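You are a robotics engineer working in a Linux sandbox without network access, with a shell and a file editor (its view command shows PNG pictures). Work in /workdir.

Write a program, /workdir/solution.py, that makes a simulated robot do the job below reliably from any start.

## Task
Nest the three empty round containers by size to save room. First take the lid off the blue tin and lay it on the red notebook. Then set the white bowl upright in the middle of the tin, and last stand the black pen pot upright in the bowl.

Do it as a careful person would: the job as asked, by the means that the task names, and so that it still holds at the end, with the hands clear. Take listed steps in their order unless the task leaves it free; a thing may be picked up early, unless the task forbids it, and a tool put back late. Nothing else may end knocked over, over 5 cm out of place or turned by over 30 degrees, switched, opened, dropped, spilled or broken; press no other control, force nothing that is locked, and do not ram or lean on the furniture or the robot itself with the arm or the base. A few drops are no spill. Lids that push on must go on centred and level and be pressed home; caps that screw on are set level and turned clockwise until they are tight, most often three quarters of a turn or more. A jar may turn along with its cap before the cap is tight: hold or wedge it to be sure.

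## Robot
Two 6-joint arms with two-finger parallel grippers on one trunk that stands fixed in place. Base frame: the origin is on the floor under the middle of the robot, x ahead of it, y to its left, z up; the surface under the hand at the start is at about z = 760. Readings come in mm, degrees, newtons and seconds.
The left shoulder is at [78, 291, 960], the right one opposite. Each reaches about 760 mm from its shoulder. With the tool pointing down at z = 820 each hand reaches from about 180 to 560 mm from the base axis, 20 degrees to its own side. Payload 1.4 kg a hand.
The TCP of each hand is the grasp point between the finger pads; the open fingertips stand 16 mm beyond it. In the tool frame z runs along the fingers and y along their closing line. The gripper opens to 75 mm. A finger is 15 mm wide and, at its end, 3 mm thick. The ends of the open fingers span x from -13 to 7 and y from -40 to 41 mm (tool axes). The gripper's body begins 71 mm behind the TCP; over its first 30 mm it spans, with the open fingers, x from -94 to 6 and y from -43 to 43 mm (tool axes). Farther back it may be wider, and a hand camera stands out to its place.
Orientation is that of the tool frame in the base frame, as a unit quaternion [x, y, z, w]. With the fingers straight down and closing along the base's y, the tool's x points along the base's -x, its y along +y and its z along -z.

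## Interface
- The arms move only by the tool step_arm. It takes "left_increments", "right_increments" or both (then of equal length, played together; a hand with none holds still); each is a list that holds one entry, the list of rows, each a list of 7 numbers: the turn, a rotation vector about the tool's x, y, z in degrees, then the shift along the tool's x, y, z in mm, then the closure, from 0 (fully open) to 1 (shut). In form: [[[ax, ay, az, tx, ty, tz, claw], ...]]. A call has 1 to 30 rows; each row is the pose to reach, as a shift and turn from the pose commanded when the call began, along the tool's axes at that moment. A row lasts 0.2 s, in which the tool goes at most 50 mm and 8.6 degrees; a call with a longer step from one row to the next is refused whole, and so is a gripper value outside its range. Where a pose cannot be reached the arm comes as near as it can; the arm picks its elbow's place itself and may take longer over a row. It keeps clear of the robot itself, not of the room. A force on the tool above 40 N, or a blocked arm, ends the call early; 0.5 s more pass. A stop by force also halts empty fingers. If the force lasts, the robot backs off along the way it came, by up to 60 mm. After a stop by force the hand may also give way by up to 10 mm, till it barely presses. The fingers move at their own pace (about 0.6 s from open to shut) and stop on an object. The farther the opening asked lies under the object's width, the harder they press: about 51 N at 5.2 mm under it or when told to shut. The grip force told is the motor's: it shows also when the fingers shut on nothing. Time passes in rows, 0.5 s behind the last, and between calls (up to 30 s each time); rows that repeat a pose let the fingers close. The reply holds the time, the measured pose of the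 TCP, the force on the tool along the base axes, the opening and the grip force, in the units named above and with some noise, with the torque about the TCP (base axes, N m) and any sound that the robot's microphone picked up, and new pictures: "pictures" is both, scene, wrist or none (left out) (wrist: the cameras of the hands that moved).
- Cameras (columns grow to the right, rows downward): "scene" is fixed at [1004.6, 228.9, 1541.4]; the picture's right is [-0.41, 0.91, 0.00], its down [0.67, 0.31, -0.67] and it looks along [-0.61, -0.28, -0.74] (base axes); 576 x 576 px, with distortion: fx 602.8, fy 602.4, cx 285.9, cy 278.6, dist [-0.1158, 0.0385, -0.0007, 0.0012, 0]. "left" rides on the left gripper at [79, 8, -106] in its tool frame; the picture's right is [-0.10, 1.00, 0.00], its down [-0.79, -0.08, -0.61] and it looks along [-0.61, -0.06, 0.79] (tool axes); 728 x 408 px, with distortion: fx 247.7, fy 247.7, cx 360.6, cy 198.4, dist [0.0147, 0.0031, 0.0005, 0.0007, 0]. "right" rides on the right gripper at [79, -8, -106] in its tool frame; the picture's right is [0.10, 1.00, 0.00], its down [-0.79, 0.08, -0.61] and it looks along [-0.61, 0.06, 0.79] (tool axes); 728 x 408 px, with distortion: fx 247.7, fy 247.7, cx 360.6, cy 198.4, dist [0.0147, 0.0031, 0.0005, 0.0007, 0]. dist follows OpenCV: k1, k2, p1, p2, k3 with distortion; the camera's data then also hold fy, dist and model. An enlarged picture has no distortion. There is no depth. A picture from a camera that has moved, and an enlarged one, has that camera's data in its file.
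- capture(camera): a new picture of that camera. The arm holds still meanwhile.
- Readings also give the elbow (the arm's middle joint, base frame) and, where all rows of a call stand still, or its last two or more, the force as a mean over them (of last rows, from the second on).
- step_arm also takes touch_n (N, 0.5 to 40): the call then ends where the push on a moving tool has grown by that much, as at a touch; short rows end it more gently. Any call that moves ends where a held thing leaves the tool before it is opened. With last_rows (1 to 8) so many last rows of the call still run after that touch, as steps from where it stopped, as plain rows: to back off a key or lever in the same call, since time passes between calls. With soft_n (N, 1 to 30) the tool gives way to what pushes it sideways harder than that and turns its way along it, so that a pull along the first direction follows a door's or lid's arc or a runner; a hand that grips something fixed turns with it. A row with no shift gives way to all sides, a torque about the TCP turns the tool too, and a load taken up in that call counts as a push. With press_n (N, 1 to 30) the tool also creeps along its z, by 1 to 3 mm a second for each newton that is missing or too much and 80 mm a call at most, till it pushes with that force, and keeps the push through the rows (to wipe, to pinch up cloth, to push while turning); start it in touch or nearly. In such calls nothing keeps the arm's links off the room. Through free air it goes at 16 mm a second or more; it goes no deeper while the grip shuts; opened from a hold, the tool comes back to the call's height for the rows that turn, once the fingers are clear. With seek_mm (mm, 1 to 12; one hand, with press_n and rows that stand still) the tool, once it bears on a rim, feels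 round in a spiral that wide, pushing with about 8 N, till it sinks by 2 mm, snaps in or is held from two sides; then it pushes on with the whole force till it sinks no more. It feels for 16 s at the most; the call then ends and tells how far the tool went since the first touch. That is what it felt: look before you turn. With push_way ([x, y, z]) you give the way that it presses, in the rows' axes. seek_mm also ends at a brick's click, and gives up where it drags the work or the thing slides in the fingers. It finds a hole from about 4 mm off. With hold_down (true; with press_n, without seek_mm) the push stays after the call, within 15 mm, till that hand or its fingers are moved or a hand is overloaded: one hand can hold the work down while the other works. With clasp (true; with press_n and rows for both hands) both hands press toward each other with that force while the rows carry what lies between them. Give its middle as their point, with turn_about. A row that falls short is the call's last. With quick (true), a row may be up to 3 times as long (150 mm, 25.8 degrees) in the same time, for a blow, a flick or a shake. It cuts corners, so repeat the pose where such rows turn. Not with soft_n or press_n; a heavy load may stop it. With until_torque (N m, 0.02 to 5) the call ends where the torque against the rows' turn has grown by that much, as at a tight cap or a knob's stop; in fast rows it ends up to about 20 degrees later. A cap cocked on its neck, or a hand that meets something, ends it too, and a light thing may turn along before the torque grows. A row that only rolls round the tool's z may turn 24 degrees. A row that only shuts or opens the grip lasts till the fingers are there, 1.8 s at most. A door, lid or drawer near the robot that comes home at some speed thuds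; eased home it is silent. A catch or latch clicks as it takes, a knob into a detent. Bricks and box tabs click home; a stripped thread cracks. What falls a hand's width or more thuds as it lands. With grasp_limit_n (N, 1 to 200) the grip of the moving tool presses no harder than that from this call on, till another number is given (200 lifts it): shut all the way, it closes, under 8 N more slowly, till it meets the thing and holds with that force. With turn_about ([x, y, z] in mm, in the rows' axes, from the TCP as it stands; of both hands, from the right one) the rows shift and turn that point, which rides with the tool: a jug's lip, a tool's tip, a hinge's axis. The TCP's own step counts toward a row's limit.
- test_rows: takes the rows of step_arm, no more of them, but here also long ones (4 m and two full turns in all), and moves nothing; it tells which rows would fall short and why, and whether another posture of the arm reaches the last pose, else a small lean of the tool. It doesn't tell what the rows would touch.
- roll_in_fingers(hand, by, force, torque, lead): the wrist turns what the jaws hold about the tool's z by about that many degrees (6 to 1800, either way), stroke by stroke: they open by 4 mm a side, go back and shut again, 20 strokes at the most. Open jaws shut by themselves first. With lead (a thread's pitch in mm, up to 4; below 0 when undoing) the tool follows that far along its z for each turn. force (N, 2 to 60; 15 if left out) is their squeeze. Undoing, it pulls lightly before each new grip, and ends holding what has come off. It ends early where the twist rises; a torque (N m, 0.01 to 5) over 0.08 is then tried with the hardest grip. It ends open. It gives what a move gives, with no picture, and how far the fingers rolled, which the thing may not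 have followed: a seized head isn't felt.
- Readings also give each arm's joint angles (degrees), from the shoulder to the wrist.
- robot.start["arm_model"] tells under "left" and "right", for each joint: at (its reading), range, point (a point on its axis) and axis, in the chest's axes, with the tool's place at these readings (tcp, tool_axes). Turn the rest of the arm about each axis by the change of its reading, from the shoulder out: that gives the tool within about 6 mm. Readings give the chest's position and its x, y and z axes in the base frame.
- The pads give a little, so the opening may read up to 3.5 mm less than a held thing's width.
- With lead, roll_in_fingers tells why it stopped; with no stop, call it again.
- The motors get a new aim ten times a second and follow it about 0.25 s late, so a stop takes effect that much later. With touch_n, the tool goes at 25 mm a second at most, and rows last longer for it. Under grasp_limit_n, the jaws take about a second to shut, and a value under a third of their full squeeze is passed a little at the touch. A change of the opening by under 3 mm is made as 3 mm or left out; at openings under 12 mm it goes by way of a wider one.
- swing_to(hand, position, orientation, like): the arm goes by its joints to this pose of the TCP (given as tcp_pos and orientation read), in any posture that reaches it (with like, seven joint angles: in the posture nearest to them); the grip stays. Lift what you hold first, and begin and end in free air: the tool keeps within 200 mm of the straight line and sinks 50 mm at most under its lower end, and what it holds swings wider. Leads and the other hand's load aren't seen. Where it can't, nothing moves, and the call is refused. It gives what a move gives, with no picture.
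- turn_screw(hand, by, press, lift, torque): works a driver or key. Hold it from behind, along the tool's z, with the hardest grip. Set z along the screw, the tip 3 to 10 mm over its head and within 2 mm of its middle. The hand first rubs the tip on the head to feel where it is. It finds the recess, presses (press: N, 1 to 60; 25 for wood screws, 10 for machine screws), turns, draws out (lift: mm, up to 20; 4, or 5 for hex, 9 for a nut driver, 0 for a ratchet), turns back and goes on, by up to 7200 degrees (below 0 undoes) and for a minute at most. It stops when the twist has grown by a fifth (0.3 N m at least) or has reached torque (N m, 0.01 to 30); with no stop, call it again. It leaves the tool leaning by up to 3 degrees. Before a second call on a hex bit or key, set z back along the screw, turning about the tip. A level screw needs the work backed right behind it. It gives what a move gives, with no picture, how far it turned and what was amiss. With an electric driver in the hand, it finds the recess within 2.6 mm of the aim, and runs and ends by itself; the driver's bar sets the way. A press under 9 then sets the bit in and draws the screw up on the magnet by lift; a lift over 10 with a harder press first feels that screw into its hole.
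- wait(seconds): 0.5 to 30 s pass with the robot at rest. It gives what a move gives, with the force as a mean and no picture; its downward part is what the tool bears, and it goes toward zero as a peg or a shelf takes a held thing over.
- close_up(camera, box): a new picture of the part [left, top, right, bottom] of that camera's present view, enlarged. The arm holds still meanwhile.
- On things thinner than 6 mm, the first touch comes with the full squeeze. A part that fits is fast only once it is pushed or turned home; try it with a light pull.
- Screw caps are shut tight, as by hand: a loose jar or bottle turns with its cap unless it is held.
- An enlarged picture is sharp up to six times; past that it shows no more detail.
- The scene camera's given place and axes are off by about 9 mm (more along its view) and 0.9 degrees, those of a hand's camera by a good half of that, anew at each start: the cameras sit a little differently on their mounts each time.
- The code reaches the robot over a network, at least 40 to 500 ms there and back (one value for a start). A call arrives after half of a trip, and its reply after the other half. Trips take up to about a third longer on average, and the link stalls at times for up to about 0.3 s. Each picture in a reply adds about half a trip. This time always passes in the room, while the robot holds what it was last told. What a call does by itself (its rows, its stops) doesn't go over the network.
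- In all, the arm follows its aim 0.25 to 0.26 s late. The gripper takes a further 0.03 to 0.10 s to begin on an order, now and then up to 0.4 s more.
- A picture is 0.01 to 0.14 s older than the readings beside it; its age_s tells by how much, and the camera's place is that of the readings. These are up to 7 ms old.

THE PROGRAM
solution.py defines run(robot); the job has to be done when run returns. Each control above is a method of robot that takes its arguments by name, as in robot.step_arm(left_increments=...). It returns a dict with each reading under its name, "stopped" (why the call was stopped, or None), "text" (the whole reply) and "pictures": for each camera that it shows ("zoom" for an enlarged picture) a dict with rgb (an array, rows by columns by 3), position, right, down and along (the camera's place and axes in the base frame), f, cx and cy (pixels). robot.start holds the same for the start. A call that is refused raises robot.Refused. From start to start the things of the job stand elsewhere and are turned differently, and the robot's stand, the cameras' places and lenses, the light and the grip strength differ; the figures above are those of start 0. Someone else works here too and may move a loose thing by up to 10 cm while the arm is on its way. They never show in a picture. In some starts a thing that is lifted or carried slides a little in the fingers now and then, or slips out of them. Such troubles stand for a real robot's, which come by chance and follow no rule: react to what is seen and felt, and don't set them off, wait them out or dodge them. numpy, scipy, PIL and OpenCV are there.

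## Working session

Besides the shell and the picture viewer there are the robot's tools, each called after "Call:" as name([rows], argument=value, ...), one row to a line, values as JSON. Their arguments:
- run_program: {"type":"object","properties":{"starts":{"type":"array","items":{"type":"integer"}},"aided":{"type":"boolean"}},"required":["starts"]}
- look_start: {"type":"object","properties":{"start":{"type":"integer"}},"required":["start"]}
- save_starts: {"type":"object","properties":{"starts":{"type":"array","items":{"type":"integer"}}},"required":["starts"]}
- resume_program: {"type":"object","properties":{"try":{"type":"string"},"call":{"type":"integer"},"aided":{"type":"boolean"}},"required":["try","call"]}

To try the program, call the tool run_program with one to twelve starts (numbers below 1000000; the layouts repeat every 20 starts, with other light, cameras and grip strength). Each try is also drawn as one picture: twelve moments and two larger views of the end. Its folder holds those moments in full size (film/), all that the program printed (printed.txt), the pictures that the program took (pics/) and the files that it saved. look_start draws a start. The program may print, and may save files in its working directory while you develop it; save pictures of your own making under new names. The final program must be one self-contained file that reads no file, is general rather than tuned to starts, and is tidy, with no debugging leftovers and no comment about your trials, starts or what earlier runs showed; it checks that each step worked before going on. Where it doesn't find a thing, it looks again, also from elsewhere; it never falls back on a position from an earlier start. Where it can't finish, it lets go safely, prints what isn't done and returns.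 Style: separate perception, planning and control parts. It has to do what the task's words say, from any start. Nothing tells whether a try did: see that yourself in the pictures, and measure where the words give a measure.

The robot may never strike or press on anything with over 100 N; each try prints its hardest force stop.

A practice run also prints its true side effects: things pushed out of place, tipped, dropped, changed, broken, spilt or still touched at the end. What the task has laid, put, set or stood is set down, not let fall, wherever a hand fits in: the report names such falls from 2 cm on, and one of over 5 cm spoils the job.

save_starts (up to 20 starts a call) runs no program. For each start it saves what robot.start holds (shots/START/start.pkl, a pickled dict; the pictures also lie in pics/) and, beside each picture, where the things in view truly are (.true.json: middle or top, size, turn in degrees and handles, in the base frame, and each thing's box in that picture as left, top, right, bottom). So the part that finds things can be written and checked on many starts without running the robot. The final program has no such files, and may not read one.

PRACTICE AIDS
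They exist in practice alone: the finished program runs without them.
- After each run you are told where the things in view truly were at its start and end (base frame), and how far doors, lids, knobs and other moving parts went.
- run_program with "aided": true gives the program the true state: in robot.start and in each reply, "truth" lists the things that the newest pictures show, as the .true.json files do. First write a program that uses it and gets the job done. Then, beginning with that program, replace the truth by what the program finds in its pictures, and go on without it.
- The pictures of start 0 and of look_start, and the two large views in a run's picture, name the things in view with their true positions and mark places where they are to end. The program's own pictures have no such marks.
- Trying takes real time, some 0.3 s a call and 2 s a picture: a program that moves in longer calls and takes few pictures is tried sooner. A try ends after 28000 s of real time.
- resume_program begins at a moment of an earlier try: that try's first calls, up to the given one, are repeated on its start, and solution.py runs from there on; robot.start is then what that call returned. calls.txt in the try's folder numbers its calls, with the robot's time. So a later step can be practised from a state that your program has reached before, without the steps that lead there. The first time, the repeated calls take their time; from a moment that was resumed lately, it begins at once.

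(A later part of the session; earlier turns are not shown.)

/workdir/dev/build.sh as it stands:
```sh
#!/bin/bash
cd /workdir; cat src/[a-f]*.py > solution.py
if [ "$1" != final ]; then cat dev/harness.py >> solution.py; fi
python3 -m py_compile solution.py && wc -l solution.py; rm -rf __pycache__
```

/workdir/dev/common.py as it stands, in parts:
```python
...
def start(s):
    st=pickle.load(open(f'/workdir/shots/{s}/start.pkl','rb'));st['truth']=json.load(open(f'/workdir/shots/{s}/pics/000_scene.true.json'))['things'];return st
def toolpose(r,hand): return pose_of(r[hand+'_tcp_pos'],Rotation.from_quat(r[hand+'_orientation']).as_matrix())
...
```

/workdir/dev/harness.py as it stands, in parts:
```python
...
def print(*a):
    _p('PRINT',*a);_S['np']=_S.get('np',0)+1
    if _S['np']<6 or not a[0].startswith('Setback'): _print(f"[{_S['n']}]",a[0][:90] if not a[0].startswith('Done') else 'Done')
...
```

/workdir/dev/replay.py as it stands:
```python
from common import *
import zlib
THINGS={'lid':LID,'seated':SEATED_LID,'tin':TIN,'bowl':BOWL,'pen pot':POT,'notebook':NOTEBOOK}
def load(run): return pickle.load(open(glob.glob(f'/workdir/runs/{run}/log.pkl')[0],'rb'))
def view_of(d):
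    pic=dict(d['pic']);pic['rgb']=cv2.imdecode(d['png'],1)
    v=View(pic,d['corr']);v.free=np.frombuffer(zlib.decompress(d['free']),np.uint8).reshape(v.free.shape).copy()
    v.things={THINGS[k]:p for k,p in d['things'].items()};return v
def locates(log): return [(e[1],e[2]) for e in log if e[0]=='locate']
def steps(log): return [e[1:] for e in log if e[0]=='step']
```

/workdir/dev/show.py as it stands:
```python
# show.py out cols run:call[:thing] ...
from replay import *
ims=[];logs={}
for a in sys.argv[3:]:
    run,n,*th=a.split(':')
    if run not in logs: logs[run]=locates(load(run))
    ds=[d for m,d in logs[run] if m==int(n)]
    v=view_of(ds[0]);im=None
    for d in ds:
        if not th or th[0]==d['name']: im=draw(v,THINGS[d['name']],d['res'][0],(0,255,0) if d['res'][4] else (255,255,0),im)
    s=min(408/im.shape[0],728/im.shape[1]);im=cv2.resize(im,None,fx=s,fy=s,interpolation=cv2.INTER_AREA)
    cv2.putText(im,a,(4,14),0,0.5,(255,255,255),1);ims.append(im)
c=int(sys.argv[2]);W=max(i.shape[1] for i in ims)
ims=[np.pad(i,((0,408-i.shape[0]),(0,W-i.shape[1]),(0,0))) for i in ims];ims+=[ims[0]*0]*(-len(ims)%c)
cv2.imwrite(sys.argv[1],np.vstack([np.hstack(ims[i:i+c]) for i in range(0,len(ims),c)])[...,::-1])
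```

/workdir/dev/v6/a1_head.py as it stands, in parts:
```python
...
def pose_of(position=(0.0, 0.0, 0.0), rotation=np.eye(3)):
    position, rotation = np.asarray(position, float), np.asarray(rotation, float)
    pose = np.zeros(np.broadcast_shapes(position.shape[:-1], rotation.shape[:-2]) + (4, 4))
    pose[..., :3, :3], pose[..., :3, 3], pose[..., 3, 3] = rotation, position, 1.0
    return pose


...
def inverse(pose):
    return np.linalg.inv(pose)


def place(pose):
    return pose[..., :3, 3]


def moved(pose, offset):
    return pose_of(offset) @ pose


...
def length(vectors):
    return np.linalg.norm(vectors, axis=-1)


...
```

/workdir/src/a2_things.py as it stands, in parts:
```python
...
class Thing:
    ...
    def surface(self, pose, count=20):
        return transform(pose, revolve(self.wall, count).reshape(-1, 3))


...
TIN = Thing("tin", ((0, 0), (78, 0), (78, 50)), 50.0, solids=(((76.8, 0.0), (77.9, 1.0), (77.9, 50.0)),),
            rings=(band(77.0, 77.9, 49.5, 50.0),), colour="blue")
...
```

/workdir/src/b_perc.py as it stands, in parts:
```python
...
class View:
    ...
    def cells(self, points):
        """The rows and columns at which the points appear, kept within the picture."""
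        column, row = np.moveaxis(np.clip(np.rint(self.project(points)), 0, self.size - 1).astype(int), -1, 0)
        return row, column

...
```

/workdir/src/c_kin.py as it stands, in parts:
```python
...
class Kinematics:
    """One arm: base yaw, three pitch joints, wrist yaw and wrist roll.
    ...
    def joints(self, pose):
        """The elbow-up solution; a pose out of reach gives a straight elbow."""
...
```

```bash
cd /workdir; sed -n '/set_down bowl/,$p' runs/022_start118/trace.txt | cut -c1-230 | head -60
```

```text
[87 271s] set_down bowl
[90 284s]   locate right pen pot OK [ 488.8 -100.2  873. ] lean 0.7 d [0.5 0.2 1.1] dt 0.2 seen 0.68 sup 0.78 sc 1.16 0.3s T [ 478. -108.  918.] foot 868.0 tilt 1
[91 284s]   locate scene pen pot OK [ 488.3 -102.3  867.5] lean 1.2 d [-2.  -2.1 -5.5] dt 0.9 seen 0.91 sup 0.69 sc 0.75 0.6s T [ 478. -108.  918.] foot 868.0 tilt 1
[91 284s]   learn right err [ 0.4  0.6  0.3  2.4 -1.3 -0.7 17.5  4.4 -0.8]
[91 284s]   locate scene bowl OK [ 491.9 -103.   769.3] lean 0.6 d [1.4 0.2 2.3] dt 0.6 seen 0.78 sup 0.96 sc 2.11 0.2s T [ 478. -108.  801.] foot 767.0 tilt 0
[91 284s]   locate right bowl FAIL [ 496.7 -103.8  766.3] lean 0.3 d [ 8.3 -2.7 -1.7] dt 0.0 seen 0.00 sup 0.00 sc 0.00 0.1s T [ 478. -108.  801.] foot 767.0 tilt 0
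[91 284s]   settle [ 494.5 -139.6  965.7] miss [-0.5  0.3 -0.3] [-0.2 -0.5  0.4] slack 41 trim [-0.1 -0.1 -0.2  0.1 -0.  -0.1]
[94 296s]   settle [ 494.3 -138.3  901.2] miss [-0.7  1.6  1.2] [-0.3 -0.1 -0. ] slack 34 trim [-0.1  0.3 -0.2  0.1 -0.2 -0.2]
[95 296s]   locate right pen pot OK [ 489.3 -101.   807. ] lean 0.4 d [ 0.2  0.  -0.3] dt 0.3 seen 0.63 sup 0.80 sc 1.21 0.3s T [ 478. -107.  855.] foot 805.0 tilt 1
[96 296s]   locate scene pen pot OK [ 488.8 -101.3  803.2] lean 1.0 d [-1.7 -0.6 -3.8] dt 0.7 seen 0.91 sup 0.72 sc 0.71 0.4s T [ 478. -107.  855.] foot 805.0 tilt 1
[96 296s]   learn right err [ 0.4  0.6  0.2  2.3 -1.3 -0.8 17.3  4.1 -1.6]
[96 296s]   locate scene bowl OK [ 492.2 -102.9  769.5] lean 0.8 d [1.5 0.3 2.5] dt 0.8 seen 0.71 sup 0.96 sc 2.14 0.2s T [ 478. -108.  801.] foot 767.0 tilt 0
[96 296s]   locate right bowl OK [ 487.7 -105.4  768.6] lean 1.0 d [-2.1 -1.5  1.6] dt 1.0 seen 0.29 sup 0.80 sc 1.64 0.1s T [ 478. -108.  801.] foot 767.0 tilt 0
[96 296s]   learn right err [ 0.4  0.6  0.2  2.3 -1.3 -0.7 17.4  4.1 -1.7]
[96 296s]   settle [ 494.8 -138.3  901.2] miss [-0.2  1.5 -0.3] [-0.1 -0.4  0.3] slack 34 trim [-0.1  0.3 -0.2  0.1 -0.2 -0.2]
[97 300s]   settle [ 494.2 -140.2  884.7] miss [-0.8 -0.4  1.2] [0.  0.1 0.1] slack 33 trim [-0.1  0.3 -0.2  0.1 -0.2 -0.2]
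[98 300s]   locate right pen pot OK [ 488.3 -103.7  790.1] lean 0.4 d [-0.1 -0.2 -0.2] dt 0.2 seen 0.35 sup 1.00 sc 1.64 0.2s T [ 477. -108.  838.] foot 788.0 tilt 1
[99 300s]   locate scene pen pot OK [ 488.6 -102.3  788.5] lean 0.5 d [-1.   1.1 -1.6] dt 0.8 seen 0.91 sup 0.67 sc 0.69 0.7s T [ 477. -108.  838.] foot 788.0 tilt 1
[99 300s]   learn right err [ 0.4  0.5  0.2  2.1 -1.2 -0.8 17.3  4.5 -2.4]
[99 300s]   locate scene bowl OK [ 492.5 -102.8  769.7] lean 1.0 d [1.6 0.3 2.7] dt 1.0 seen 0.75 sup 0.97 sc 2.16 0.2s T [ 478. -108.  801.] foot 767.0 tilt 0
[99 300s]   locate right bowl OK [ 488.5 -105.7  767.8] lean 0.4 d [-1.5 -1.3  1.2] dt 0.6 seen 0.40 sup 0.92 sc 1.61 0.1s T [ 478. -108.  801.] foot 767.0 tilt 0
[99 300s]   learn right err [ 0.4  0.5  0.2  2.1 -1.2 -0.8 17.4  4.6 -2.5]
[99 300s]   settle [ 494.4 -139.   884.9] miss [-0.7  0.6 -0.1] [-0.1  0.2  0.1] slack 33 trim [-0.1  0.3 -0.2  0.1 -0.2 -0.2]
[101 305s]   locate right pen pot OK [ 490.4 -102.9  782.2] lean 0.4 d [-0.6  0.1  0.3] dt 0.2 seen 0.32 sup 0.97 sc 1.60 0.2s T [ 479. -108.  830.] foot 780.0 tilt 1
[102 305s]   locate scene pen pot OK [ 490.7 -102.7  780.9] lean 0.9 d [-0.6 -0.  -1.3] dt 0.6 seen 0.91 sup 0.66 sc 0.63 0.8s T [ 479. -108.  830.] foot 780.0 tilt 1
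[102 305s]   learn right err [ 0.4  0.5  0.2  2.  -1.1 -0.8 17.3  4.6 -2.9]
[103 308s]   unload [ 495.4 -138.9  876.7]
[104 309s]   set_fingers (26.0,) width 26.2
[105 312s] look_around
[108 321s]   locate scene lid OK [ 316.6 -344.1  773.7] lean 0.8 d [0.6 0.3 0.7] dt 0.8 seen 1.00 sup 0.96 sc 1.98 0.2s T [ 304. -350.  790.] foot 773.0 tilt 0
[109 321s]   locate scene tin OK [ 490.8 -103.1  768.2] lean 1.4 d [5.  0.9 8.2] dt 1.4 seen 0.52 sup 0.93 sc 1.76 0.3s T [ 476. -108.  785.] foot 760.0 tilt 0
[110 321s]   locate scene bowl OK [494.5 -98.5 770.2] lean 1.2 d [3.3 4.6 3.2] dt 1.2 seen 0.87 sup 0.96 sc 2.10 0.3s T [ 480. -104.  801.] foot 767.0 tilt 0
[111 321s]   locate scene pen pot OK [492.3 -98.1 780.8] lean 1.5 d [ 0.8  2.8 -1.7] dt 1.1 seen 1.00 sup 0.71 sc 0.72 0.5s T [ 480. -104.  830.] foot 780.0 tilt 1
[112 321s]   search notebook missing []
[112 321s]   survey []lid [ 315.9 -344.3  773. ] 0.0; tin [ 487.  -103.4  760. ] 0.0; bowl [491.1 -98.8 767. ] 0.0; pen pot [490.3 -99.4 780.9] 0.0; notebook [ 312. -344.  773.] 0.0;
[112 321s] PRINT Done: the lid lies on the notebook, the bowl stands in the tin and the pen pot in the bowl.
```

```bash
cd /workdir; dev/build.sh
```

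```text
1627 solution.py
```

Call:
run_program(starts=[115,102,120,121,123,124,125,126,127,129,131,132], aided=true)

```text
start 115: the program ran to its end; ended at 232 s after 120 calls; force stops 0; side effects: none; picture: runs/023_start115/film.png
truly, at the start (base frame, mm): notions tin middle [440.0, -73.0, 785.0], turned -135.0 degrees; notebook middle [313.0, -356.0, 767.0], turned -69.0 degrees; button bowl middle [516.0, 198.0, 794.0], turned 21.0 degrees; pen pot middle [649.0, -220.0, 809.0], turned 57.0 degrees; button bowl top [516.0, 198.0, 768.0], turned 21.0 degrees; lid middle [440.0, -73.0, 813.0], turned -135.0 degrees
truly, at the end (base frame, mm): notions tin middle [440.0, -73.0, 785.0], turned -135.0 degrees; notebook middle [313.0, -356.0, 766.0], turned -69.0 degrees; button bowl middle [440.0, -74.0, 801.0], turned -9.0 degrees; pen pot middle [440.0, -75.0, 830.0], turned 77.0 degrees; button bowl top [440.0, -74.0, 775.0], turned -9.0 degrees; lid middle [317.0, -357.0, 790.0], turned 165.0 degrees; clear ruler middle [286.0, -632.0, 762.0], turned 121.0 degrees; pattern paper middle [358.0, -681.0, 760.0], its own corners [[191.0, -404.0, 762.0], [164.0, -938.0, 761.0], [522.0, -958.0, 768.0], [546.0, -424.0, 764.0]], 100% lying open
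[120] Done
calls 120 clock 227.6 real 367

start 102: the program ran to its end; ended at 315 s after 158 calls; force stops 0; side effects: none; picture: runs/023_start102/film.png
truly, at the start (base frame, mm): notions tin middle [511.0, -73.0, 785.0], turned -135.0 degrees; notebook middle [329.0, -288.0, 767.0], turned -165.0 degrees; button bowl middle [733.0, 98.0, 794.0], turned -100.0 degrees; pen pot middle [721.0, -136.0, 809.0], turned -144.0 degrees; button bowl top [733.0, 98.0, 768.0], turned -100.0 degrees; clear ruler middle [357.0, -632.0, 762.0], turned 122.0 degrees; lid middle [511.0, -73.0, 813.0], turned -135.0 degrees; pattern paper middle [429.0, -681.0, 760.0], its own corners [[261.0, -403.0, 761.0], [235.0, -938.0, 761.0], [593.0, -958.0, 768.0], [617.0, -424.0, 764.0]], 100% lying open
truly, at the end (base frame, mm): notions tin middle [511.0, -72.0, 785.0], turned -135.0 degrees; notebook middle [329.0, -288.0, 766.0], turned -165.0 degrees; button bowl middle [510.0, -70.0, 801.0], turned -101.0 degrees; pen pot middle [510.0, -70.0, 830.0], turned -154.0 degrees; lid middle [327.0, -285.0, 790.0], turned -127.0 degrees; clear ruler middle [357.0, -632.0, 762.0], turned 122.0 degrees; pattern paper middle [429.0, -681.0, 760.0], its own corners [[261.0, -403.0, 761.0], [235.0, -938.0, 761.0], [593.0, -958.0, 768.0], [617.0, -424.0, 764.0]], 100% lying open
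[104] Setback: the right arm stopped: stopped in row 16 (right hand): the held thing left the to
[105] Setback: the pen pot is no longer in the hand.
[158] Done
calls 158 clock 311.6 real 512

start 120: the program ran to its end; ended at 271 s after 139 calls; force stops 0; side effects: none; picture: runs/023_start120/film.png
truly, at the start (base frame, mm): notions tin middle [476.0, -37.0, 785.0], turned -135.0 degrees; notebook middle [269.0, -152.0, 766.0], turned 132.0 degrees; button bowl middle [635.0, 177.0, 794.0], turned 34.0 degrees; pen pot middle [745.0, -80.0, 809.0], turned -43.0 degrees; button bowl top [635.0, 177.0, 768.0], turned 34.0 degrees; clear ruler middle [322.0, -596.0, 762.0], turned 121.0 degrees; pattern paper middle [393.0, -646.0, 760.0], its own corners [[226.0, -368.0, 762.0], [199.0, -902.0, 761.0], [557.0, -923.0, 768.0], [582.0, -389.0, 764.0]], 100% lying open; lid middle [476.0, -37.0, 813.0], turned -135.0 degrees
truly, at the end (base frame, mm): notions tin middle [475.0, -37.0, 785.0], turned -135.0 degrees; notebook middle [269.0, -152.0, 766.0], turned 132.0 degrees; button bowl middle [475.0, -38.0, 801.0], turned 21.0 degrees; pen pot middle [475.0, -38.0, 830.0], turned -16.0 degrees; button bowl top [475.0, -38.0, 775.0], turned 21.0 degrees; clear ruler middle [322.0, -596.0, 762.0], turned 121.0 degrees; pattern paper middle [393.0, -646.0, 760.0], its own corners [[226.0, -368.0, 762.0], [199.0, -902.0, 761.0], [557.0, -923.0, 768.0], [582.0, -389.0, 764.0]], 100% lying open; lid middle [269.0, -147.0, 790.0], turned -105.0 degrees
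[139] Done
calls 139 clock 266.8 real 420

start 121: the program ran to its end; ended at 207 s after 124 calls; force stops 0; side effects: none; picture: runs/023_start121/film.png
truly, at the start (base frame, mm): notions tin middle [513.0, -90.0, 785.0], turned -90.0 degrees; notebook middle [364.0, -330.0, 766.0], turned -32.0 degrees; button bowl middle [423.0, 229.0, 794.0], turned 8.0 degrees; pen pot middle [700.0, 4.0, 809.0], turned -5.0 degrees; button bowl top [423.0, 229.0, 768.0], turned 8.0 degrees; lid middle [513.0, -90.0, 813.0], turned -90.0 degrees
truly, at the end (base frame, mm): notions tin middle [512.0, -90.0, 785.0], turned -90.0 degrees; notebook middle [364.0, -330.0, 766.0], turned -32.0 degrees; button bowl middle [511.0, -90.0, 801.0], turned -4.0 degrees; pen pot middle [511.0, -90.0, 830.0], turned -15.0 degrees; button bowl top [511.0, -90.0, 775.0], turned -4.0 degrees; lid middle [369.0, -330.0, 790.0], turned -97.0 degrees
[124] Done
calls 124 clock 205.5 real 325

start 123: the program ran to its end; ended at 265 s after 155 calls; force stops 0; side effects: none; picture: runs/023_start123/film.png
truly, at the start (base frame, mm): notions tin middle [405.0, -108.0, 785.0], turned -135.0 degrees; notebook middle [287.0, -335.0, 767.0], turned 38.0 degrees; button bowl middle [588.0, 145.0, 794.0], turned -166.0 degrees; pen pot middle [669.0, -199.0, 809.0], turned 18.0 degrees; button bowl top [588.0, 145.0, 768.0], turned -166.0 degrees; lid middle [405.0, -108.0, 813.0], turned -135.0 degrees
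truly, at the end (base frame, mm): notions tin middle [405.0, -108.0, 785.0], turned -135.0 degrees; notebook middle [287.0, -335.0, 766.0], turned 38.0 degrees; button bowl middle [404.0, -108.0, 801.0], turned -176.0 degrees; pen pot middle [404.0, -108.0, 830.0], turned 50.0 degrees; button bowl top [404.0, -108.0, 775.0], turned -176.0 degrees; lid middle [292.0, -330.0, 790.0], turned 158.0 degrees; clear ruler middle [251.0, -667.0, 762.0], turned 121.0 degrees; pattern paper middle [323.0, -717.0, 760.0], its own corners [[155.0, -439.0, 762.0], [128.0, -973.0, 761.0], [487.0, -994.0, 768.0], [511.0, -460.0, 764.0]], 100% lying open
[65] Setback: the left arm stopped: stopped in row 12 (left hand): the held thing left the tool
[66] Setback: the bowl is no longer in the hand.
[155] Done
calls 155 clock 261.8 real 426

start 124: the program ran to its end; ended at 232 s after 130 calls; force stops 0; side effects: none; picture: runs/023_start124/film.png
truly, at the start (base frame, mm): notions tin middle [476.0, -37.0, 785.0], turned -135.0 degrees; notebook middle [395.0, -276.0, 767.0], turned -15.0 degrees; button bowl middle [686.0, 183.0, 794.0], turned -158.0 degrees; pen pot middle [674.0, -183.0, 809.0], turned 138.0 degrees; button bowl top [686.0, 183.0, 768.0], turned -158.0 degrees; lid middle [476.0, -37.0, 813.0], turned -135.0 degrees
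truly, at the end (base frame, mm): notions tin middle [476.0, -38.0, 785.0], turned -135.0 degrees; notebook middle [395.0, -276.0, 766.0], turned -15.0 degrees; button bowl middle [475.0, -38.0, 801.0], turned -173.0 degrees; pen pot middle [475.0, -38.0, 830.0], turned 159.0 degrees; button bowl top [475.0, -38.0, 775.0], turned -173.0 degrees; clear ruler middle [322.0, -596.0, 762.0], turned 121.0 degrees; lid middle [402.0, -275.0, 790.0], turned -157.0 degrees; pattern paper middle [393.0, -646.0, 760.0], its own corners [[226.0, -368.0, 762.0], [199.0, -902.0, 761.0], [557.0, -923.0, 768.0], [582.0, -389.0, 764.0]], 100% lying open
[130] Done
calls 130 clock 229.2 real 373

start 125: the program ran to its end; ended at 221 s after 121 calls; force stops 0; side effects: none; picture: runs/023_start125/film.png
truly, at the start (base frame, mm): notions tin middle [405.0, -108.0, 785.0], turned -135.0 degrees; notebook middle [288.0, -308.0, 766.0], turned -111.0 degrees; button bowl middle [542.0, 150.0, 794.0], turned -103.0 degrees; pen pot middle [640.0, -100.0, 809.0], turned 27.0 degrees; button bowl top [542.0, 150.0, 768.0], turned -103.0 degrees; clear ruler middle [251.0, -667.0, 762.0], turned 121.0 degrees; lid middle [405.0, -108.0, 813.0], turned -135.0 degrees; pattern paper middle [323.0, -717.0, 760.0], its own corners [[155.0, -439.0, 762.0], [128.0, -973.0, 761.0], [487.0, -994.0, 768.0], [511.0, -460.0, 764.0]], 100% lying open
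truly, at the end (base frame, mm): notions tin middle [405.0, -109.0, 785.0], turned -135.0 degrees; notebook middle [288.0, -308.0, 766.0], turned -111.0 degrees; button bowl middle [405.0, -109.0, 801.0], turned -139.0 degrees; pen pot middle [405.0, -109.0, 830.0], turned 40.0 degrees; button bowl top [405.0, -109.0, 775.0], turned -139.0 degrees; lid middle [310.0, -312.0, 790.0], turned 165.0 degrees; clear ruler middle [251.0, -667.0, 762.0], turned 121.0 degrees; pattern paper middle [323.0, -717.0, 760.0], its own corners [[155.0, -439.0, 762.0], [128.0, -973.0, 761.0], [487.0, -994.0, 768.0], [511.0, -460.0, 764.0]], 100% lying open
[121] Done
calls 121 clock 217.1 real 341

start 126: the program ran to its end; ended at 314 s after 144 calls; force stops 0; side effects: none; picture: runs/023_start126/film.png
truly, at the start (base frame, mm): notions tin middle [476.0, -37.0, 785.0], turned -135.0 degrees; notebook middle [282.0, -337.0, 767.0], turned -122.0 degrees; button bowl middle [638.0, 214.0, 794.0], turned -135.0 degrees; pen pot middle [721.0, -109.0, 809.0], turned -29.0 degrees; lid middle [476.0, -37.0, 813.0], turned -135.0 degrees
truly, at the end (base frame, mm): notions tin middle [475.0, -37.0, 785.0], turned -135.0 degrees; notebook middle [282.0, -337.0, 766.0], turned -122.0 degrees; button bowl middle [474.0, -35.0, 801.0], turned -174.0 degrees; pen pot middle [474.0, -35.0, 830.0], turned -23.0 degrees; button bowl top [474.0, -35.0, 775.0], turned -174.0 degrees; lid middle [284.0, -338.0, 790.0], turned 143.0 degrees; clear ruler middle [322.0, -596.0, 762.0], turned 121.0 degrees; pattern paper middle [393.0, -646.0, 760.0], its own corners [[226.0, -368.0, 760.0], [199.0, -902.0, 761.0], [557.0, -923.0, 768.0], [582.0, -389.0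, 764.0]], 100% lying open
[99] Setback: the right hand does not get to the pen pot.
[144] Done
calls 144 clock 309.4 real 446

start 127: the program ran to its end; ended at 213 s after 121 calls; force stops 0; side effects: none; picture: runs/023_start127/film.png
truly, at the start (base frame, mm): notions tin middle [476.0, -108.0, 785.0], turned -135.0 degrees; notebook middle [317.0, -326.0, 767.0], turned -36.0 degrees; button bowl middle [687.0, -11.0, 794.0], turned 48.0 degrees; pen pot middle [718.0, -257.0, 809.0], turned -51.0 degrees; button bowl top [687.0, -11.0, 768.0], turned 48.0 degrees; lid middle [476.0, -108.0, 813.0], turned -135.0 degrees
truly, at the end (base frame, mm): notions tin middle [475.0, -108.0, 785.0], turned -135.0 degrees; notebook middle [317.0, -326.0, 766.0], turned -36.0 degrees; button bowl middle [476.0, -106.0, 801.0], turned 39.0 degrees; pen pot middle [476.0, -106.0, 830.0], turned -31.0 degrees; lid middle [322.0, -325.0, 790.0], turned 165.0 degrees; clear ruler middle [321.0, -667.0, 762.0], turned 121.0 degrees; pattern paper middle [393.0, -717.0, 760.0], its own corners [[226.0, -439.0, 762.0], [199.0, -973.0, 761.0], [557.0, -994.0, 768.0], [582.0, -460.0, 764.0]], 100% lying open
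[121] Done
calls 121 clock 209.9 real 335

start 129: the program ran to its end; ended at 276 s after 146 calls; force stops 0; side effects: none; picture: runs/023_start129/film.png
truly, at the start (base frame, mm): notions tin middle [513.0, -190.0, 785.0], turned -90.0 degrees; notebook middle [552.0, -488.0, 766.0], turned -52.0 degrees; button bowl middle [435.0, 63.0, 794.0], turned 22.0 degrees; pen pot middle [667.0, 64.0, 809.0], turned -106.0 degrees; button bowl top [435.0, 63.0, 768.0], turned 22.0 degrees; lid middle [513.0, -190.0, 813.0], turned -90.0 degrees
truly, at the end (base frame, mm): notions tin middle [512.0, -191.0, 785.0], turned -90.0 degrees; notebook middle [552.0, -488.0, 766.0], turned -52.0 degrees; button bowl middle [513.0, -193.0, 801.0], turned -4.0 degrees; pen pot middle [513.0, -193.0, 830.0], turned -122.0 degrees; button bowl top [513.0, -193.0, 775.0], turned -4.0 degrees; lid middle [556.0, -491.0, 790.0], turned -120.0 degrees
[54] Setback: the bowl is not where it was.
[146] Done
calls 146 clock 272.0 real 423

start 131: the program ran to its end; ended at 228 s after 129 calls; force stops 0; side effects: none; picture: runs/023_start131/film.png
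truly, at the start (base frame, mm): notions tin middle [440.0, -73.0, 785.0], turned -135.0 degrees; notebook middle [351.0, -252.0, 766.0], turned -131.0 degrees; button bowl middle [571.0, 210.0, 794.0], turned -127.0 degrees; pen pot middle [697.0, -190.0, 809.0], turned 28.0 degrees; button bowl top [571.0, 210.0, 768.0], turned -127.0 degrees; lid middle [440.0, -73.0, 813.0], turned -135.0 degrees
truly, at the end (base frame, mm): notions tin middle [440.0, -72.0, 785.0], turned -135.0 degrees; notebook middle [351.0, -252.0, 766.0], turned -131.0 degrees; button bowl middle [438.0, -72.0, 801.0], turned -152.0 degrees; pen pot middle [438.0, -72.0, 830.0], turned 55.0 degrees; button bowl top [438.0, -72.0, 775.0], turned -152.0 degrees; lid middle [351.0, -255.0, 790.0], turned -142.0 degrees; clear ruler middle [286.0, -632.0, 762.0], turned 121.0 degrees; pattern paper middle [358.0, -681.0, 760.0], its own corners [[191.0, -404.0, 762.0], [164.0, -938.0, 761.0], [522.0, -958.0, 768.0], [546.0, -424.0, 764.0]], 100% lying open
[129] Done
calls 129 clock 225.5 real 356

start 132: the program ran to its end; ended at 207 s after 123 calls; force stops 0; side effects: none; picture: runs/023_start132/film.png
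truly, at the start (base frame, mm): notions tin middle [440.0, -73.0, 785.0], turned -135.0 degrees; notebook middle [295.0, -292.0, 766.0], turned 86.0 degrees; button bowl middle [609.0, 15.0, 794.0], turned 53.0 degrees; pen pot middle [725.0, -187.0, 809.0], turned 76.0 degrees; button bowl top [609.0, 15.0, 768.0], turned 53.0 degrees; lid middle [440.0, -73.0, 813.0], turned -135.0 degrees
truly, at the end (base frame, mm): notions tin middle [440.0, -73.0, 785.0], turned -135.0 degrees; notebook middle [295.0, -292.0, 766.0], turned 86.0 degrees; button bowl middle [439.0, -72.0, 801.0], turned 55.0 degrees; pen pot middle [439.0, -72.0, 830.0], turned 103.0 degrees; button bowl top [439.0, -72.0, 775.0], turned 55.0 degrees; lid middle [300.0, -289.0, 790.0], turned -127.0 degrees; clear ruler middle [286.0, -632.0, 762.0], turned 121.0 degrees; pattern paper middle [358.0, -681.0, 760.0], its own corners [[191.0, -404.0, 762.0], [164.0, -938.0, 761.0], [522.0, -959.0, 768.0], [546.0, -425.0, 764.0]], 100% lying open
[123] Done
calls 123 clock 205.4 real 323
```

```bash
cd /workdir; sed -n '/pick_up pen/,/set_down bowl/p' runs/023_start126/trace.txt | grep -v "locate scene" | cut -c1-200; echo; grep "settle\|pick_up\|set_down\|survey" runs/023_start120/trace.txt | cut -c1-170
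```

```text
[84 165s] pick_up pen pot
[84 165s]   grasps [('right', 3.9, 50), ('right', 3.9, 55), ('right', 4.5, 60)]
[87 178s]   locate right pen pot OK [ 733.  -104.2  757.6] lean 1.7 d [ 8.8  2.5 -2.4] dt 1.7 seen 0.83 sup 0.73 sc 0.70 0.4s T [ 721. -109.  809.] foot 760.0 tilt 0
[87 178s]   learn right err [-0.3  0.6  0.6  5.  -2.9 -0.6 17.9 12.3  1.2]
[89 186s]   settle [698.8 -78.1 891.7] miss [-1.3 -0.2 -2.1] [-0.2  0.1  0.1] slack 10 trim [ 0.   0.  -0.2 -0.  -0.1 -0. ]
[90 186s]   locate right pen pot OK [ 724.5 -107.7  762.6] lean 0.5 d [1.  1.5 2.6] dt 0.5 seen 0.52 sup 0.89 sc 1.04 0.2s T [ 721. -109.  809.] foot 760.0 tilt 0
[90 186s]   learn right err [-0.3  0.8  0.7  4.6 -3.1 -0.8 15.7 11.6  0.7]
[91 189s]   settle [702.7 -76.7 857.8] miss [-0.1 -0.4  2.6] [-0.1 -0.2 -0.2] slack 12 trim [ 0.   0.  -0.2 -0.  -0.1 -0. ]
[92 189s]   locate right pen pot OK [ 723.  -108.   759.8] lean 0.0 d [-1.2  1.6 -0.2] dt 0.0 seen 0.59 sup 0.80 sc 0.83 0.2s T [ 721. -109.  809.] foot 760.0 tilt 0
[92 189s]   learn right err [-0.3  0.8  0.7  4.5 -3.2 -0.7 16.5 11.   0.7]
[97 208s]   settle [701.  -76.2 848.9] miss [-1.8  0.1 -6.3] [-0.   0.3  0.3] slack 12 trim [ 0.1  0.1 -0.7  0.3 -0.   0. ]
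[98 210s]   set_fingers (40.0,) width 41.8
[99 212s] PRINT Setback: the right hand does not get to the pen pot.
[99 212s] look_around
[106 222s]   search notebook missing []
[106 222s]   survey []tin [479.7 -34.  760. ] 0.0; lid [ 284.5 -333.3  773. ] 0.0; bowl [478.3 -33.7 767. ] 0.0; pen pot [ 724.2 -109.5  760. ] 0.0; notebook [ 284. -336.  773.] 0.0;
[106 222s] pick_up pen pot
[106 222s]   grasps [('right', 4.8, 60), ('right', 5.3, 64), ('right', 5.5, 55)]
[109 235s]   locate right pen pot OK [727.4 -92.9 791.8] lean 6.4 d [-4.6  9.5 31.2] dt 6.4 seen 0.82 sup 0.75 sc 0.86 0.2s T [ 721. -109.  809.] foot 760.0 tilt 0
[109 235s]   learn right err [-0.1  1.2  0.3  3.4 -1.8 -1.5 15.4  3.9  0.1]
[111 242s]   settle [707.3 -73.9 894.4] miss [0.5 0.1 1.9] [ 0.1 -0.3  0. ] slack 36 trim [ 0.1  0.1 -0.7  0.4  0.  -0. ]
[112 242s]   locate right pen pot OK [ 723.4 -111.   761.4] lean 1.0 d [-2.3 -2.2  1.4] dt 1.0 seen 0.30 sup 0.84 sc 1.04 1.0s T [ 721. -109.  809.] foot 760.0 tilt 0
[112 242s]   learn right err [-0.   1.2  0.2  4.2 -1.6 -1.7 19.7  5.8  0.5]
[116 257s]   settle [709.6 -71.1 854.9] miss [-0.5  1.5  0. ] [-0.1 -0.1  0.1] slack 40 trim [-0.   0.4 -0.4  0.4  0.1 -0.1]
[117 257s]   locate right pen pot OK [ 722.9 -109.   760.2] lean 0.1 d [-1.4  0.3  0.2] dt 0.1 seen 0.45 sup 0.80 sc 0.93 0.2s T [ 721. -109.  809.] foot 760.0 tilt 0
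[117 257s]   learn right err [-0.   1.2  0.2  4.2 -1.7 -1.8 21.   6.   0.5]
[117 257s]   settle [711.  -71.4 854.7] miss [ 0.9  1.2 -0.2] [-0.1 -0.1  0. ] slack 41 trim [-0.   0.4 -0.4  0.4  0.1 -0.1]
[118 260s]   set_fingers (0.0,) width 5.2
[119 263s]   settle [710.5 -70.7 873.6] miss [-0.7  0.5 -6.2] [-0.   0.4 -0.1] slack 39 trim [0. 0. 0. 0. 0. 0.]
[120 263s]   locate right pen pot OK [ 728.4 -103.6  779.2] lean 1.1 d [3.4 6.5 0.3] dt 1.3 seen 0.51 sup 0.76 sc 0.82 0.2s T [ 723. -104.  825.] foot 776.0 tilt 1
[121 263s]   learn right err [-0.1  1.3  0.3  4.4 -1.7 -1.7 21.2  5.7  0.4]
[121 263s] set_down bowl

[12 5s]   survey []tin [493.3 -34.9 760. ] 0.0; lid [493.3 -34.9 796. ] 0.0; bowl [652.9 179.2 760. ] 0.0; pen pot [762.2 -78.9 760. ] 0.0; notebook [ 292. -144.  773.] 0
[12 5s] pick_up lid
[15 26s]   settle [488.3 -38.8 871.2] miss [-0.4 -0.4 -2.4] [-0.1  0.6  0.1] slack 45 trim [0. 0. 0. 0. 0. 0.]
[17 30s]   settle [490.6 -38.1 835.4] miss [ 0.7 -0.6  1.4] [-0.   0.1  0.1] slack 54 trim [0. 0. 0. 0. 0. 0.]
[19 34s]   settle [489.9 -37.9 833.6] miss [ 0.  -0.4 -0.4] [ 0.  -0.  -0.1] slack 54 trim [ 0.  -0.  -0.   0.   0.   0.1]
[21 38s]   settle [488.1 -39.1 853.4] miss [-1.7 -1.3 -5.2] [0.  0.6 0. ] slack 50 trim [0. 0. 0. 0. 0. 0.]
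[23 38s] set_down notebook
[29 56s]   settle [ 285.3 -149.2  842.9] miss [-1.3 -1.2 -1.9] [-0.1  0.6  0.2] slack 31 trim [-0.  -0.2 -0.1 -0.1  0.1 -0.1]
[30 58s]   settle [ 286.8 -148.2  835.3] miss [ 0.2 -0.2  0.1] [-0.2  0.   0. ] slack 30 trim [-0.  -0.2 -0.1 -0.1  0.1 -0.1]
[33 58s]   settle [ 287.  -147.5  835.5] miss [ 0.6  0.6 -0. ] [-0. -0.  0.] slack 30 trim [-0.  -0.2 -0.1 -0.1  0.1 -0.1]
[34 62s]   settle [ 287.  -147.8  817.9] miss [ 0.6  0.4 -0.4] [ 0.  -0.   0.2] slack 28 trim [-0.  -0.2 -0.1 -0.1  0.1 -0.1]
[37 62s]   settle [ 287.5 -147.6  818. ] miss [ 0.7  0.5 -0. ] [ 0.1 -0.2 -0.1] slack 28 trim [-0.  -0.2 -0.1 -0.1  0.1 -0.1]
[53 84s]   survey ['tin']tin [493.3 -34.9 760. ] 0.0; lid [ 288.  -143.8  773. ] 0.0; bowl [652.9 179.2 760. ] 0.0; pen pot [762.1 -78.9 760. ] 0.0; notebook [ 288. -144.
[61 84s]   survey ['tin']tin [493.3 -34.9 760. ] 0.0; lid [ 288.  -143.9  773. ] 0.0; bowl [652.9 179.2 760. ] 0.0; pen pot [762.1 -78.9 760. ] 0.0; notebook [ 288. -144.
[64 108s] pick_up bowl
[68 121s]   settle [568.7 175.2 864.6] miss [-0.5  1.   0.2] [-0.1  0.3  0. ] slack 42 trim [0. 0. 0. 0. 0. 0.]
[70 125s]   settle [578.7 176.  826.2] miss [-1.5  1.1  0.1] [ 0.3  0.4 -0. ] slack 44 trim [0. 0. 0. 0. 0. 0.]
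[72 129s]   settle [579.8 175.9 824.9] miss [-0.4  1.  -1.1] [ 0.1 -0.1  0. ] slack 45 trim [-0.1 -0.  -0.1  0.   0.1 -0.1]
[74 133s]   settle [580.3 175.9 841.9] miss [-0.6  0.5 -7.7] [0.3 0.2 0.1] slack 42 trim [0. 0. 0. 0. 0. 0.]
[76 133s] set_down tin
[80 143s]   settle [426.7 -21.  908.1] miss [3.7 0.6 0.5] [0.4 0.3 0. ] slack 41 trim [0. 0. 0. 0. 0. 0.]
[81 148s]   settle [423.1 -21.4 855.8] miss [ 0.1  0.1 -1.3] [0.4 0.2 0. ] slack 51 trim [0. 0. 0. 0. 0. 0.]
[83 148s]   settle [423.1 -20.1 854.9] miss [0.6 1.9 0.7] [0.5 0.3 0. ] slack 51 trim [0. 0. 0. 0. 0. 0.]
[86 159s]   settle [423.  -22.3 841.2] miss [ 0.5 -0.4  1.3] [-0.3 -0.1 -0.2] slack 54 trim [-0.  -0.1 -0.1  0.3  0.   0. ]
[88 159s]   settle [422.8 -22.5 841.2] miss [ 0.1 -0.4 -0.3] [-0.2 -0.2 -0. ] slack 54 trim [-0.  -0.1 -0.1  0.3  0.   0. ]
[101 181s]   survey []tin [492.6 -35.  760. ] 0.0; lid [ 288.  -143.9  773. ] 0.0; bowl [492.3 -35.7 767. ] 0.0; pen pot [762.1 -78.9 760. ] 0.0; notebook [ 288. -144.  7
[101 181s] pick_up pen pot
[106 201s]   settle [ 764.7 -117.   894.5] miss [-0.1  1.4  1.9] [-0.  -0.3  0.1] slack 15 trim [-0.1  0.1 -0.   0.1  0.  -0.1]
[110 212s]   settle [ 768.5 -119.2  854.8] miss [ 0.1 -1.3  0. ] [-0.  -0.1  0. ] slack 16 trim [-0.1  0.  -0.3  0.2  0.1 -0.1]
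[111 212s]   settle [ 767.9 -119.   853.7] miss [-0.5 -1.1 -1.1] [-0.2 -0.   0.3] slack 15 trim [-0.1  0.  -0.3  0.2  0.1 -0.1]
[113 217s]   settle [ 767.6 -119.6  871.7] miss [-0.1 -0.8 -6.6] [ 0.1  0.3 -0. ] slack 14 trim [0. 0. 0. 0. 0. 0.]
[115 217s] set_down bowl
[119 231s]   settle [517.6 -67.3 960.3] miss [ 2.2 -1.3 -0.5] [-0.2 -1.2  0.4] slack 59 trim [0. 0. 0. 0. 0. 0.]
[120 237s]   settle [516.1 -65.9 901.4] miss [0.7 0.2 1.3] [ 0.1 -0.   0. ] slack 52 trim [0. 0. 0. 0. 0. 0.]
[122 237s]   settle [517.1 -66.2 901.4] miss [2.1 0.7 0. ] [ 0.1 -0.7 -0.1] slack 53 trim [0. 0. 0. 0. 0. 0.]
[123 241s]   settle [516.2 -67.2 884. ] miss [ 1.2 -0.3  1.2] [ 0.2 -0.   0.1] slack 51 trim [0. 0. 0. 0. 0. 0.]
[126 247s]   settle [516.7 -67.6 884.6] miss [ 1.6 -0.5 -0.9] [ 0.5 -0.1  0. ] slack 51 trim [ 0.  -0.2  0.1  0.2  0.2 -0. ]
[139 267s]   survey []tin [492.7 -35.  760. ] 0.0; lid [ 288.  -143.9  773. ] 0.0; bowl [492.4 -35.6 767. ] 0.0; pen pot [491.7 -36.3 781. ] 0.0; notebook [ 288. -144.  7
```

```bash
cd /workdir; sed -n '/^\[4[0-9] /,/pick_up bowl/p' runs/023_start120/trace.txt | cut -c1-200 | head -40; cd dev; python3 - <<'EOF'
from replay import *
log=load('023_start126');st=start(6);K=Kinematics('right',st);cum=np.eye(4)
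for n,kw,rep in steps(log):
    if 88<=n<=98:
        r=np.array(kw['right_increments'][0][-1]);cum=cum@pose_of(r[3:6],Rotation.from_rotvec(r[:3],degrees=True).as_matrix())
        rd=toolpose(rep,'right')
        if n==88: A=rd@inverse(cum)
        print(n,place(rd),np.round(K.joints(rd),2).tolist(),np.round(K.joints(A@cum),2).tolist(),rep['right_force'])
EOF
python3 show.py /tmp/a.png 3 023_start120:46 023_start120:50 023_start120:79 2>&1 | tail -1
```

```text
[40 67s]   locate scene lid OK [ 287.2 -144.1  772. ] lean 0.2 d [-1.1 -1.1 -1.4] dt 0.4 seen 0.74 sup 0.97 sc 1.80 0.2s T [ 269. -147.  790.] foot 773.0 tilt 0
[40 67s]   learn right err [-0.5  0.4  0.3  2.5  0.5 -0.2 30.8 -0.2 -2.1]
[41 70s]   unload [ 286.8 -147.9  811.3]
[42 72s]   set_fingers (42.0,) width 41.6
[43 76s] look_around
[46 84s]   locate scene lid OK [ 287.3 -144.   772.2] lean 0.2 d [-1.  -0.4 -1.5] dt 0.4 seen 1.00 sup 0.96 sc 1.85 0.2s T [ 269. -147.  790.] foot 773.0 tilt 0
[47 84s]   locate scene tin OK [492.3 -35.  758.5] lean 0.5 d [-0.5 -0.2 -1.5] dt 0.5 seen 1.00 sup 0.83 sc 1.84 0.3s T [475. -37. 785.] foot 760.0 tilt 0
[48 84s]   locate scene bowl OK [651.9 179.9 759.7] lean 0.9 d [-0.2  0.  -0.3] dt 0.9 seen 1.00 sup 1.00 sc 2.32 0.3s T [635. 177. 794.] foot 760.0 tilt 0
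[49 84s]   locate scene pen pot OK [760.4 -79.7 760.4] lean 1.2 d [0.1 0.1 0.4] dt 1.2 seen 1.00 sup 0.70 sc 0.80 0.4s T [745. -80. 809.] foot 760.0 tilt 0
[51 84s]   locate scene tin FAIL [ 311.3 -137.1  761.7] lean 0.6 d [2.9 3.2 1.7] dt 0.6 seen 1.00 sup 0.48 sc 1.20 0.3s T [475. -37. 785.] foot 760.0 tilt 0
[52 84s]   locate scene tin FAIL [ 310.5 -137.4  761. ] lean 0.5 d [-25.8  -9.    1. ] dt 0.5 seen 1.00 sup 0.48 sc 1.20 0.4s T [475. -37. 785.] foot 760.0 tilt 0
[53 84s]   locate scene tin FAIL [ 303.7 -139.4  754.7] lean 0.9 d [31.2 40.  -5.3] dt 0.9 seen 0.86 sup 0.46 sc 1.21 0.3s T [475. -37. 785.] foot 760.0 tilt 0
[53 84s]   search tin missing ['tin', 'notebook']
[53 84s]   search notebook missing ['tin']
[53 84s]   survey ['tin']tin [493.3 -34.9 760. ] 0.0; lid [ 288.  -143.8  773. ] 0.0; bowl [652.9 179.2 760. ] 0.0; pen pot [762.1 -78.9 760. ] 0.0; notebook [ 288. -144.  773.] 0.0;
[54 84s]   locate scene lid OK [ 287.3 -144.1  772.2] lean 0.2 d [-0.8 -0.2 -0.8] dt 0.2 seen 1.00 sup 0.96 sc 1.85 0.2s T [ 269. -147.  790.] foot 773.0 tilt 0
[55 84s]   locate scene tin OK [492.4 -35.  758.6] lean 0.5 d [-0.4 -0.2 -1.4] dt 0.5 seen 1.00 sup 0.80 sc 1.84 0.3s T [475. -37. 785.] foot 760.0 tilt 0
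[56 84s]   locate scene bowl OK [651.9 179.9 759.7] lean 0.9 d [-0.2  0.  -0.3] dt 0.9 seen 1.00 sup 1.00 sc 2.32 0.2s T [635. 177. 794.] foot 760.0 tilt 0
[57 84s]   locate scene pen pot OK [760.5 -79.7 760.6] lean 1.3 d [0.2 0.1 0.6] dt 1.3 seen 1.00 sup 0.72 sc 0.81 1.0s T [745. -80. 809.] foot 760.0 tilt 0
[59 84s]   locate scene tin FAIL [ 310.9 -137.1  761.4] lean 0.5 d [2.6 3.1 1.4] dt 0.5 seen 1.00 sup 0.48 sc 1.19 0.3s T [475. -37. 785.] foot 760.0 tilt 0
[60 84s]   locate scene tin FAIL [ 310.7 -137.1  761.2] lean 0.4 d [-29.6  -8.9   1.2] dt 0.4 seen 1.00 sup 0.48 sc 1.21 0.6s T [475. -37. 785.] foot 760.0 tilt 0
[61 84s]   locate scene tin FAIL [ 309.6 -137.7  760. ] lean 0.5 d [37.4 42.7  0. ] dt 0.5 seen 0.86 sup 0.50 sc 1.25 0.3s T [475. -37. 785.] foot 760.0 tilt 0
[61 84s]   search tin missing ['tin', 'notebook']
[61 84s]   search notebook missing ['tin']
[61 84s]   survey ['tin']tin [493.3 -34.9 760. ] 0.0; lid [ 288.  -143.9  773. ] 0.0; bowl [652.9 179.2 760. ] 0.0; pen pot [762.1 -78.9 760. ] 0.0; notebook [ 288. -144.  773.] 0.0;
[63 102s]   locate right tin OK [497.6 -37.9 760.3] lean 0.5 d [1.3 1.8 0.3] dt 0.5 seen 1.00 sup 0.94 sc 1.59 0.2s T [475. -37. 785.] foot 760.0 tilt 0
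[63 102s]   locate right tin OK [497.7 -38.  760.3] lean 0.5 d [29.4 21.7  0.3] dt 0.5 seen 1.00 sup 0.94 sc 1.58 0.2s T [475. -37. 785.] foot 760.0 tilt 0
[63 102s]   search_by_hand tin missing []
[64 108s] pick_up bowl
88 [696.8 -74.4 923.1] [16.84, 60.53, 42.84, 20.57, 12.96, -8.08] [16.84, 60.53, 42.84, 20.57, 12.96, -8.08] [-7.6, -2.6, -0.8]
89 [693.6 -74.4 915.6] [16.82, 60.38, 44.26, 20.14, 13.35, -8.03] [16.73, 60.53, 43.63, 20.57, 12.94, -8.38] [-2.5, -1.3, 1.1]
91 [699.1 -71.5 884.6] [16.9, 63.37, 45.75, 15.42, 13.43, -8.03] [16.92, 63.62, 45.6, 15.4, 12.77, -7.87] [-3.3, -1.5, 1.1]
93 [697.6 -71.4 879.9] [17.09, 63.08, 47.24, 14.34, 12.75, -7.65] [17.07, 63.41, 46.04, 15.22, 12.48, -7.87] [-8.7, -2.7, 1.0]
94 [696.1 -70.7 878.3] [17.06, 63.13, 47.32, 14.58, 13.31, -7.94] [16.99, 63.43, 45.83, 15.28, 13.26, -8.45] [-5.4, -1.5, 1.2]
95 [698.8 -69.1 885.5] [17.15, 63.19, 46.09, 14.94, 13.17, -7.79] [17.06, 63.44, 45.53, 15.23, 12.86, -7.94] [-10.3, -3.9, -0.8]
96 [699.7 -69.6 886. ] [17.01, 63.45, 45.51, 15.23, 13.58, -8.15] [16.93, 63.6, 45.57, 15.33, 13.21, -8.28] [-2.9, -0.7, 1.0]
97 [696.4 -69.3 875.3] [17.17, 63.65, 46.93, 14.52, 13.21, -7.6] [17.17, 63.72, 45.71, 15.45, 12.57, -7.72] [4.1, 0.7, 2.0]
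98 [696.3 -69.3 875.2] [17.17, 63.62, 47.01, 14.47, 13.21, -7.6] [17.17, 63.72, 45.71, 15.45, 12.57, -7.72] [3.3, 1.8, 0.2]
IndexError: list index out of range
```

```bash
cd /workdir/dev; cat > tincol.py <<'EOF'
from replay import *
import os
def vals(view,thing,pose):
    patch=np.zeros_like(view.free)
    cv2.fillConvexPoly(patch,cv2.convexHull(np.c_[view.cells(thing.surface(pose))[::-1]].astype(np.int32)),1)
    m=(patch&view.free)>0;b=-view.lab[m][:,2];rgb=view.rgb[m];ratio=(rgb[:,2]-rgb[:,0])/(rgb[:,2]+rgb[:,0]+20)
    return [np.percentile(b,95),np.percentile(b,70),100*np.percentile(ratio,95),100*np.percentile(ratio,70)]
out={}
for run in sorted(glob.glob('/workdir/runs/0[12]*/log.pkl')):
    r=run.split('/')[-2]
    if int(r[:3])<12 or r[:3] in('020',): continue
    cnt={}
    for n,d in locates(load(r)):
        if not d['res'][4] or d['tag'] is None or d['tag'][1]!='scene': continue
        T=d['truth'];nm={'seated':'lid','lid':'lid','tin':'notions tin','bowl':'button bowl','pen pot':'pen pot'}[d['name']]
        if nm not in T: continue
        off=length(place(d['res'][0])[:2]-np.array(T[nm]['centre'][:2]))
        nested=length(np.array(T['notions tin']['centre'][:2])-np.array(T['button bowl']['centre'][:2]))<30 if 'button bowl' in T and 'notions tin' in T else False
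        key=(d['name'],'right' if off<45 else 'wrong','nested' if nested and d['name'] in('tin','bowl') else '')
        cnt[key]=cnt.get(key,0)+1
        if cnt[key]>4: continue
        v=view_of(d);out.setdefault(key,[]).append((r,n,vals(v,THINGS[d['name']],d['res'][0])))
        if key==('bowl','right','') and cnt[key]==1: out.setdefault(('tin on bowl','',''),[]).append((r,n,vals(v,TIN,moved(d['res'][0],17*Z))))
pickle.dump(out,open('/tmp/col.pkl','wb'))
for k,L in sorted(out.items()):
    a=np.array([x[2] for x in L]);print(k,len(a),'\n  min',a.min(0),'p5',np.percentile(a,5,axis=0),'p95',np.percentile(a,95,axis=0),'max',a.max(0),[(L[i][0],L[i][1]) for i in np.argsort(a[:,0])[:3]])
EOF
python3 tincol.py; python3 show.py /tmp/a.png 3 023_start120:47 023_start120:48 023_start120:46
```

```text
('bowl', 'right', '') 147 
  min [ -3.9 -11.7  -3.5  -5.9] p5 [-2.5 -6.3 -1.  -4.5] p95 [22.9 10.  10.   5.3] max [26.9 15.7 12.3  8.7] [('023_start132', 64), ('023_start132', 7), ('023_start132', 49)]
('bowl', 'right', 'nested') 172 
  min [ -3.9 -10.6  -2.2  -5.9] p5 [-2.2 -6.1 -1.1 -4. ] p95 [23.6 11.  13.1  6.7] max [26.2 16.5 13.6  9.9] [('023_start132', 68), ('023_start132', 72), ('023_start132', 79)]
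('bowl', 'wrong', '') 34 
  min [7.8 2.3 7.5 1.1] p5 [7.8 2.3 7.6 1.2] p95 [65.3 36.3 45.6 21.9] max [70.8 43.6 48.5 25.8] [('021_start118', 17), ('022_start118', 17), ('022_start118', 15)]
('lid', 'right', '') 176 
  min [42.9 38.2 32.1 23.3] p5 [49.7 43.8 37.1 28.7] p95 [85.2 75.5 49.8 44.1] max [89.7 81.7 52.4 45.8] [('013_start16', 27), ('012_start16', 26), ('013_start16', 32)]
('lid', 'wrong', '') 3 
  min [12.7  2.9  9.1  2.1] p5 [12.7  2.9  9.1  2.1] p95 [60.3 25.9 48.7 38.5] max [65.6 28.5 53.1 42.5] [('021_start118', 6), ('022_start118', 6), ('014_start8', 37)]
('pen pot', 'right', '') 176 
  min [ -3.4 -13.5  -5.3 -10.2] p5 [-0.6 -7.4 -2.4 -9.3] p95 [14.3  9.2 12.6  6.3] max [16.8 11.9 14.3  8.6] [('023_start132', 88), ('023_start132', 10), ('023_start132', 50)]
('pen pot', 'wrong', '') 3 
  min [13.5  5.2  7.7  4.9] p5 [13.5  5.2  7.7  4.9] p95 [22.7  7.5 13.   5.8] max [23.7  7.8 13.6  5.9] [('014_start4', 201), ('014_start4', 388), ('014_start8', 160)]
('seated', 'right', '') 92 
  min [40.9  9.4 34.1 12.8] p5 [51.9 37.4 37.3 21.2] p95 [82.2 70.9 50.3 37.1] max [85.  79.8 50.3 39.8] [('023_start120', 5), ('023_start120', 3), ('023_start120', 4)]
('tin', 'right', '') 76 
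  min [13.1  1.4 17.9  0. ] p5 [33.8  5.  34.5  3.9] p95 [88.3 62.5 52.8 38.3] max [93.7 70.8 52.9 40.2] [('023_start120', 55), ('023_start120', 47), ('013_start0', 45)]
('tin', 'right', 'nested') 172 
  min [25.3 -3.4 41.2 -1.7] p5 [34.9  0.4 42.8  0. ] p95 [92.2 50.8 55.6 38.3] max [95.8 63.2 56.9 43.4] [('023_start120', 98), ('012_start15', 77), ('012_start15', 61)]
('tin', 'wrong', '') 5 
  min [15.4 11.4 11.8  9.5] p5 [15.4 11.4 11.8  9.5] p95 [64.9 54.9 44.2 33.4] max [65.9 60.  45.7 34. ] [('015_start13', 170), ('015_start13', 151), ('015_start13', 161)]
('tin on bowl', '', '') 44 
  min [-3.9 -8.6 -3.3 -6.7] p5 [-1.9 -5.3 -1.1 -4.8] p95 [21.3  7.7  9.6  3.3] max [22.3 10.5  9.8  6.9] [('023_start132', 7), ('013_start3', 6), ('015_start1', 5)]
```

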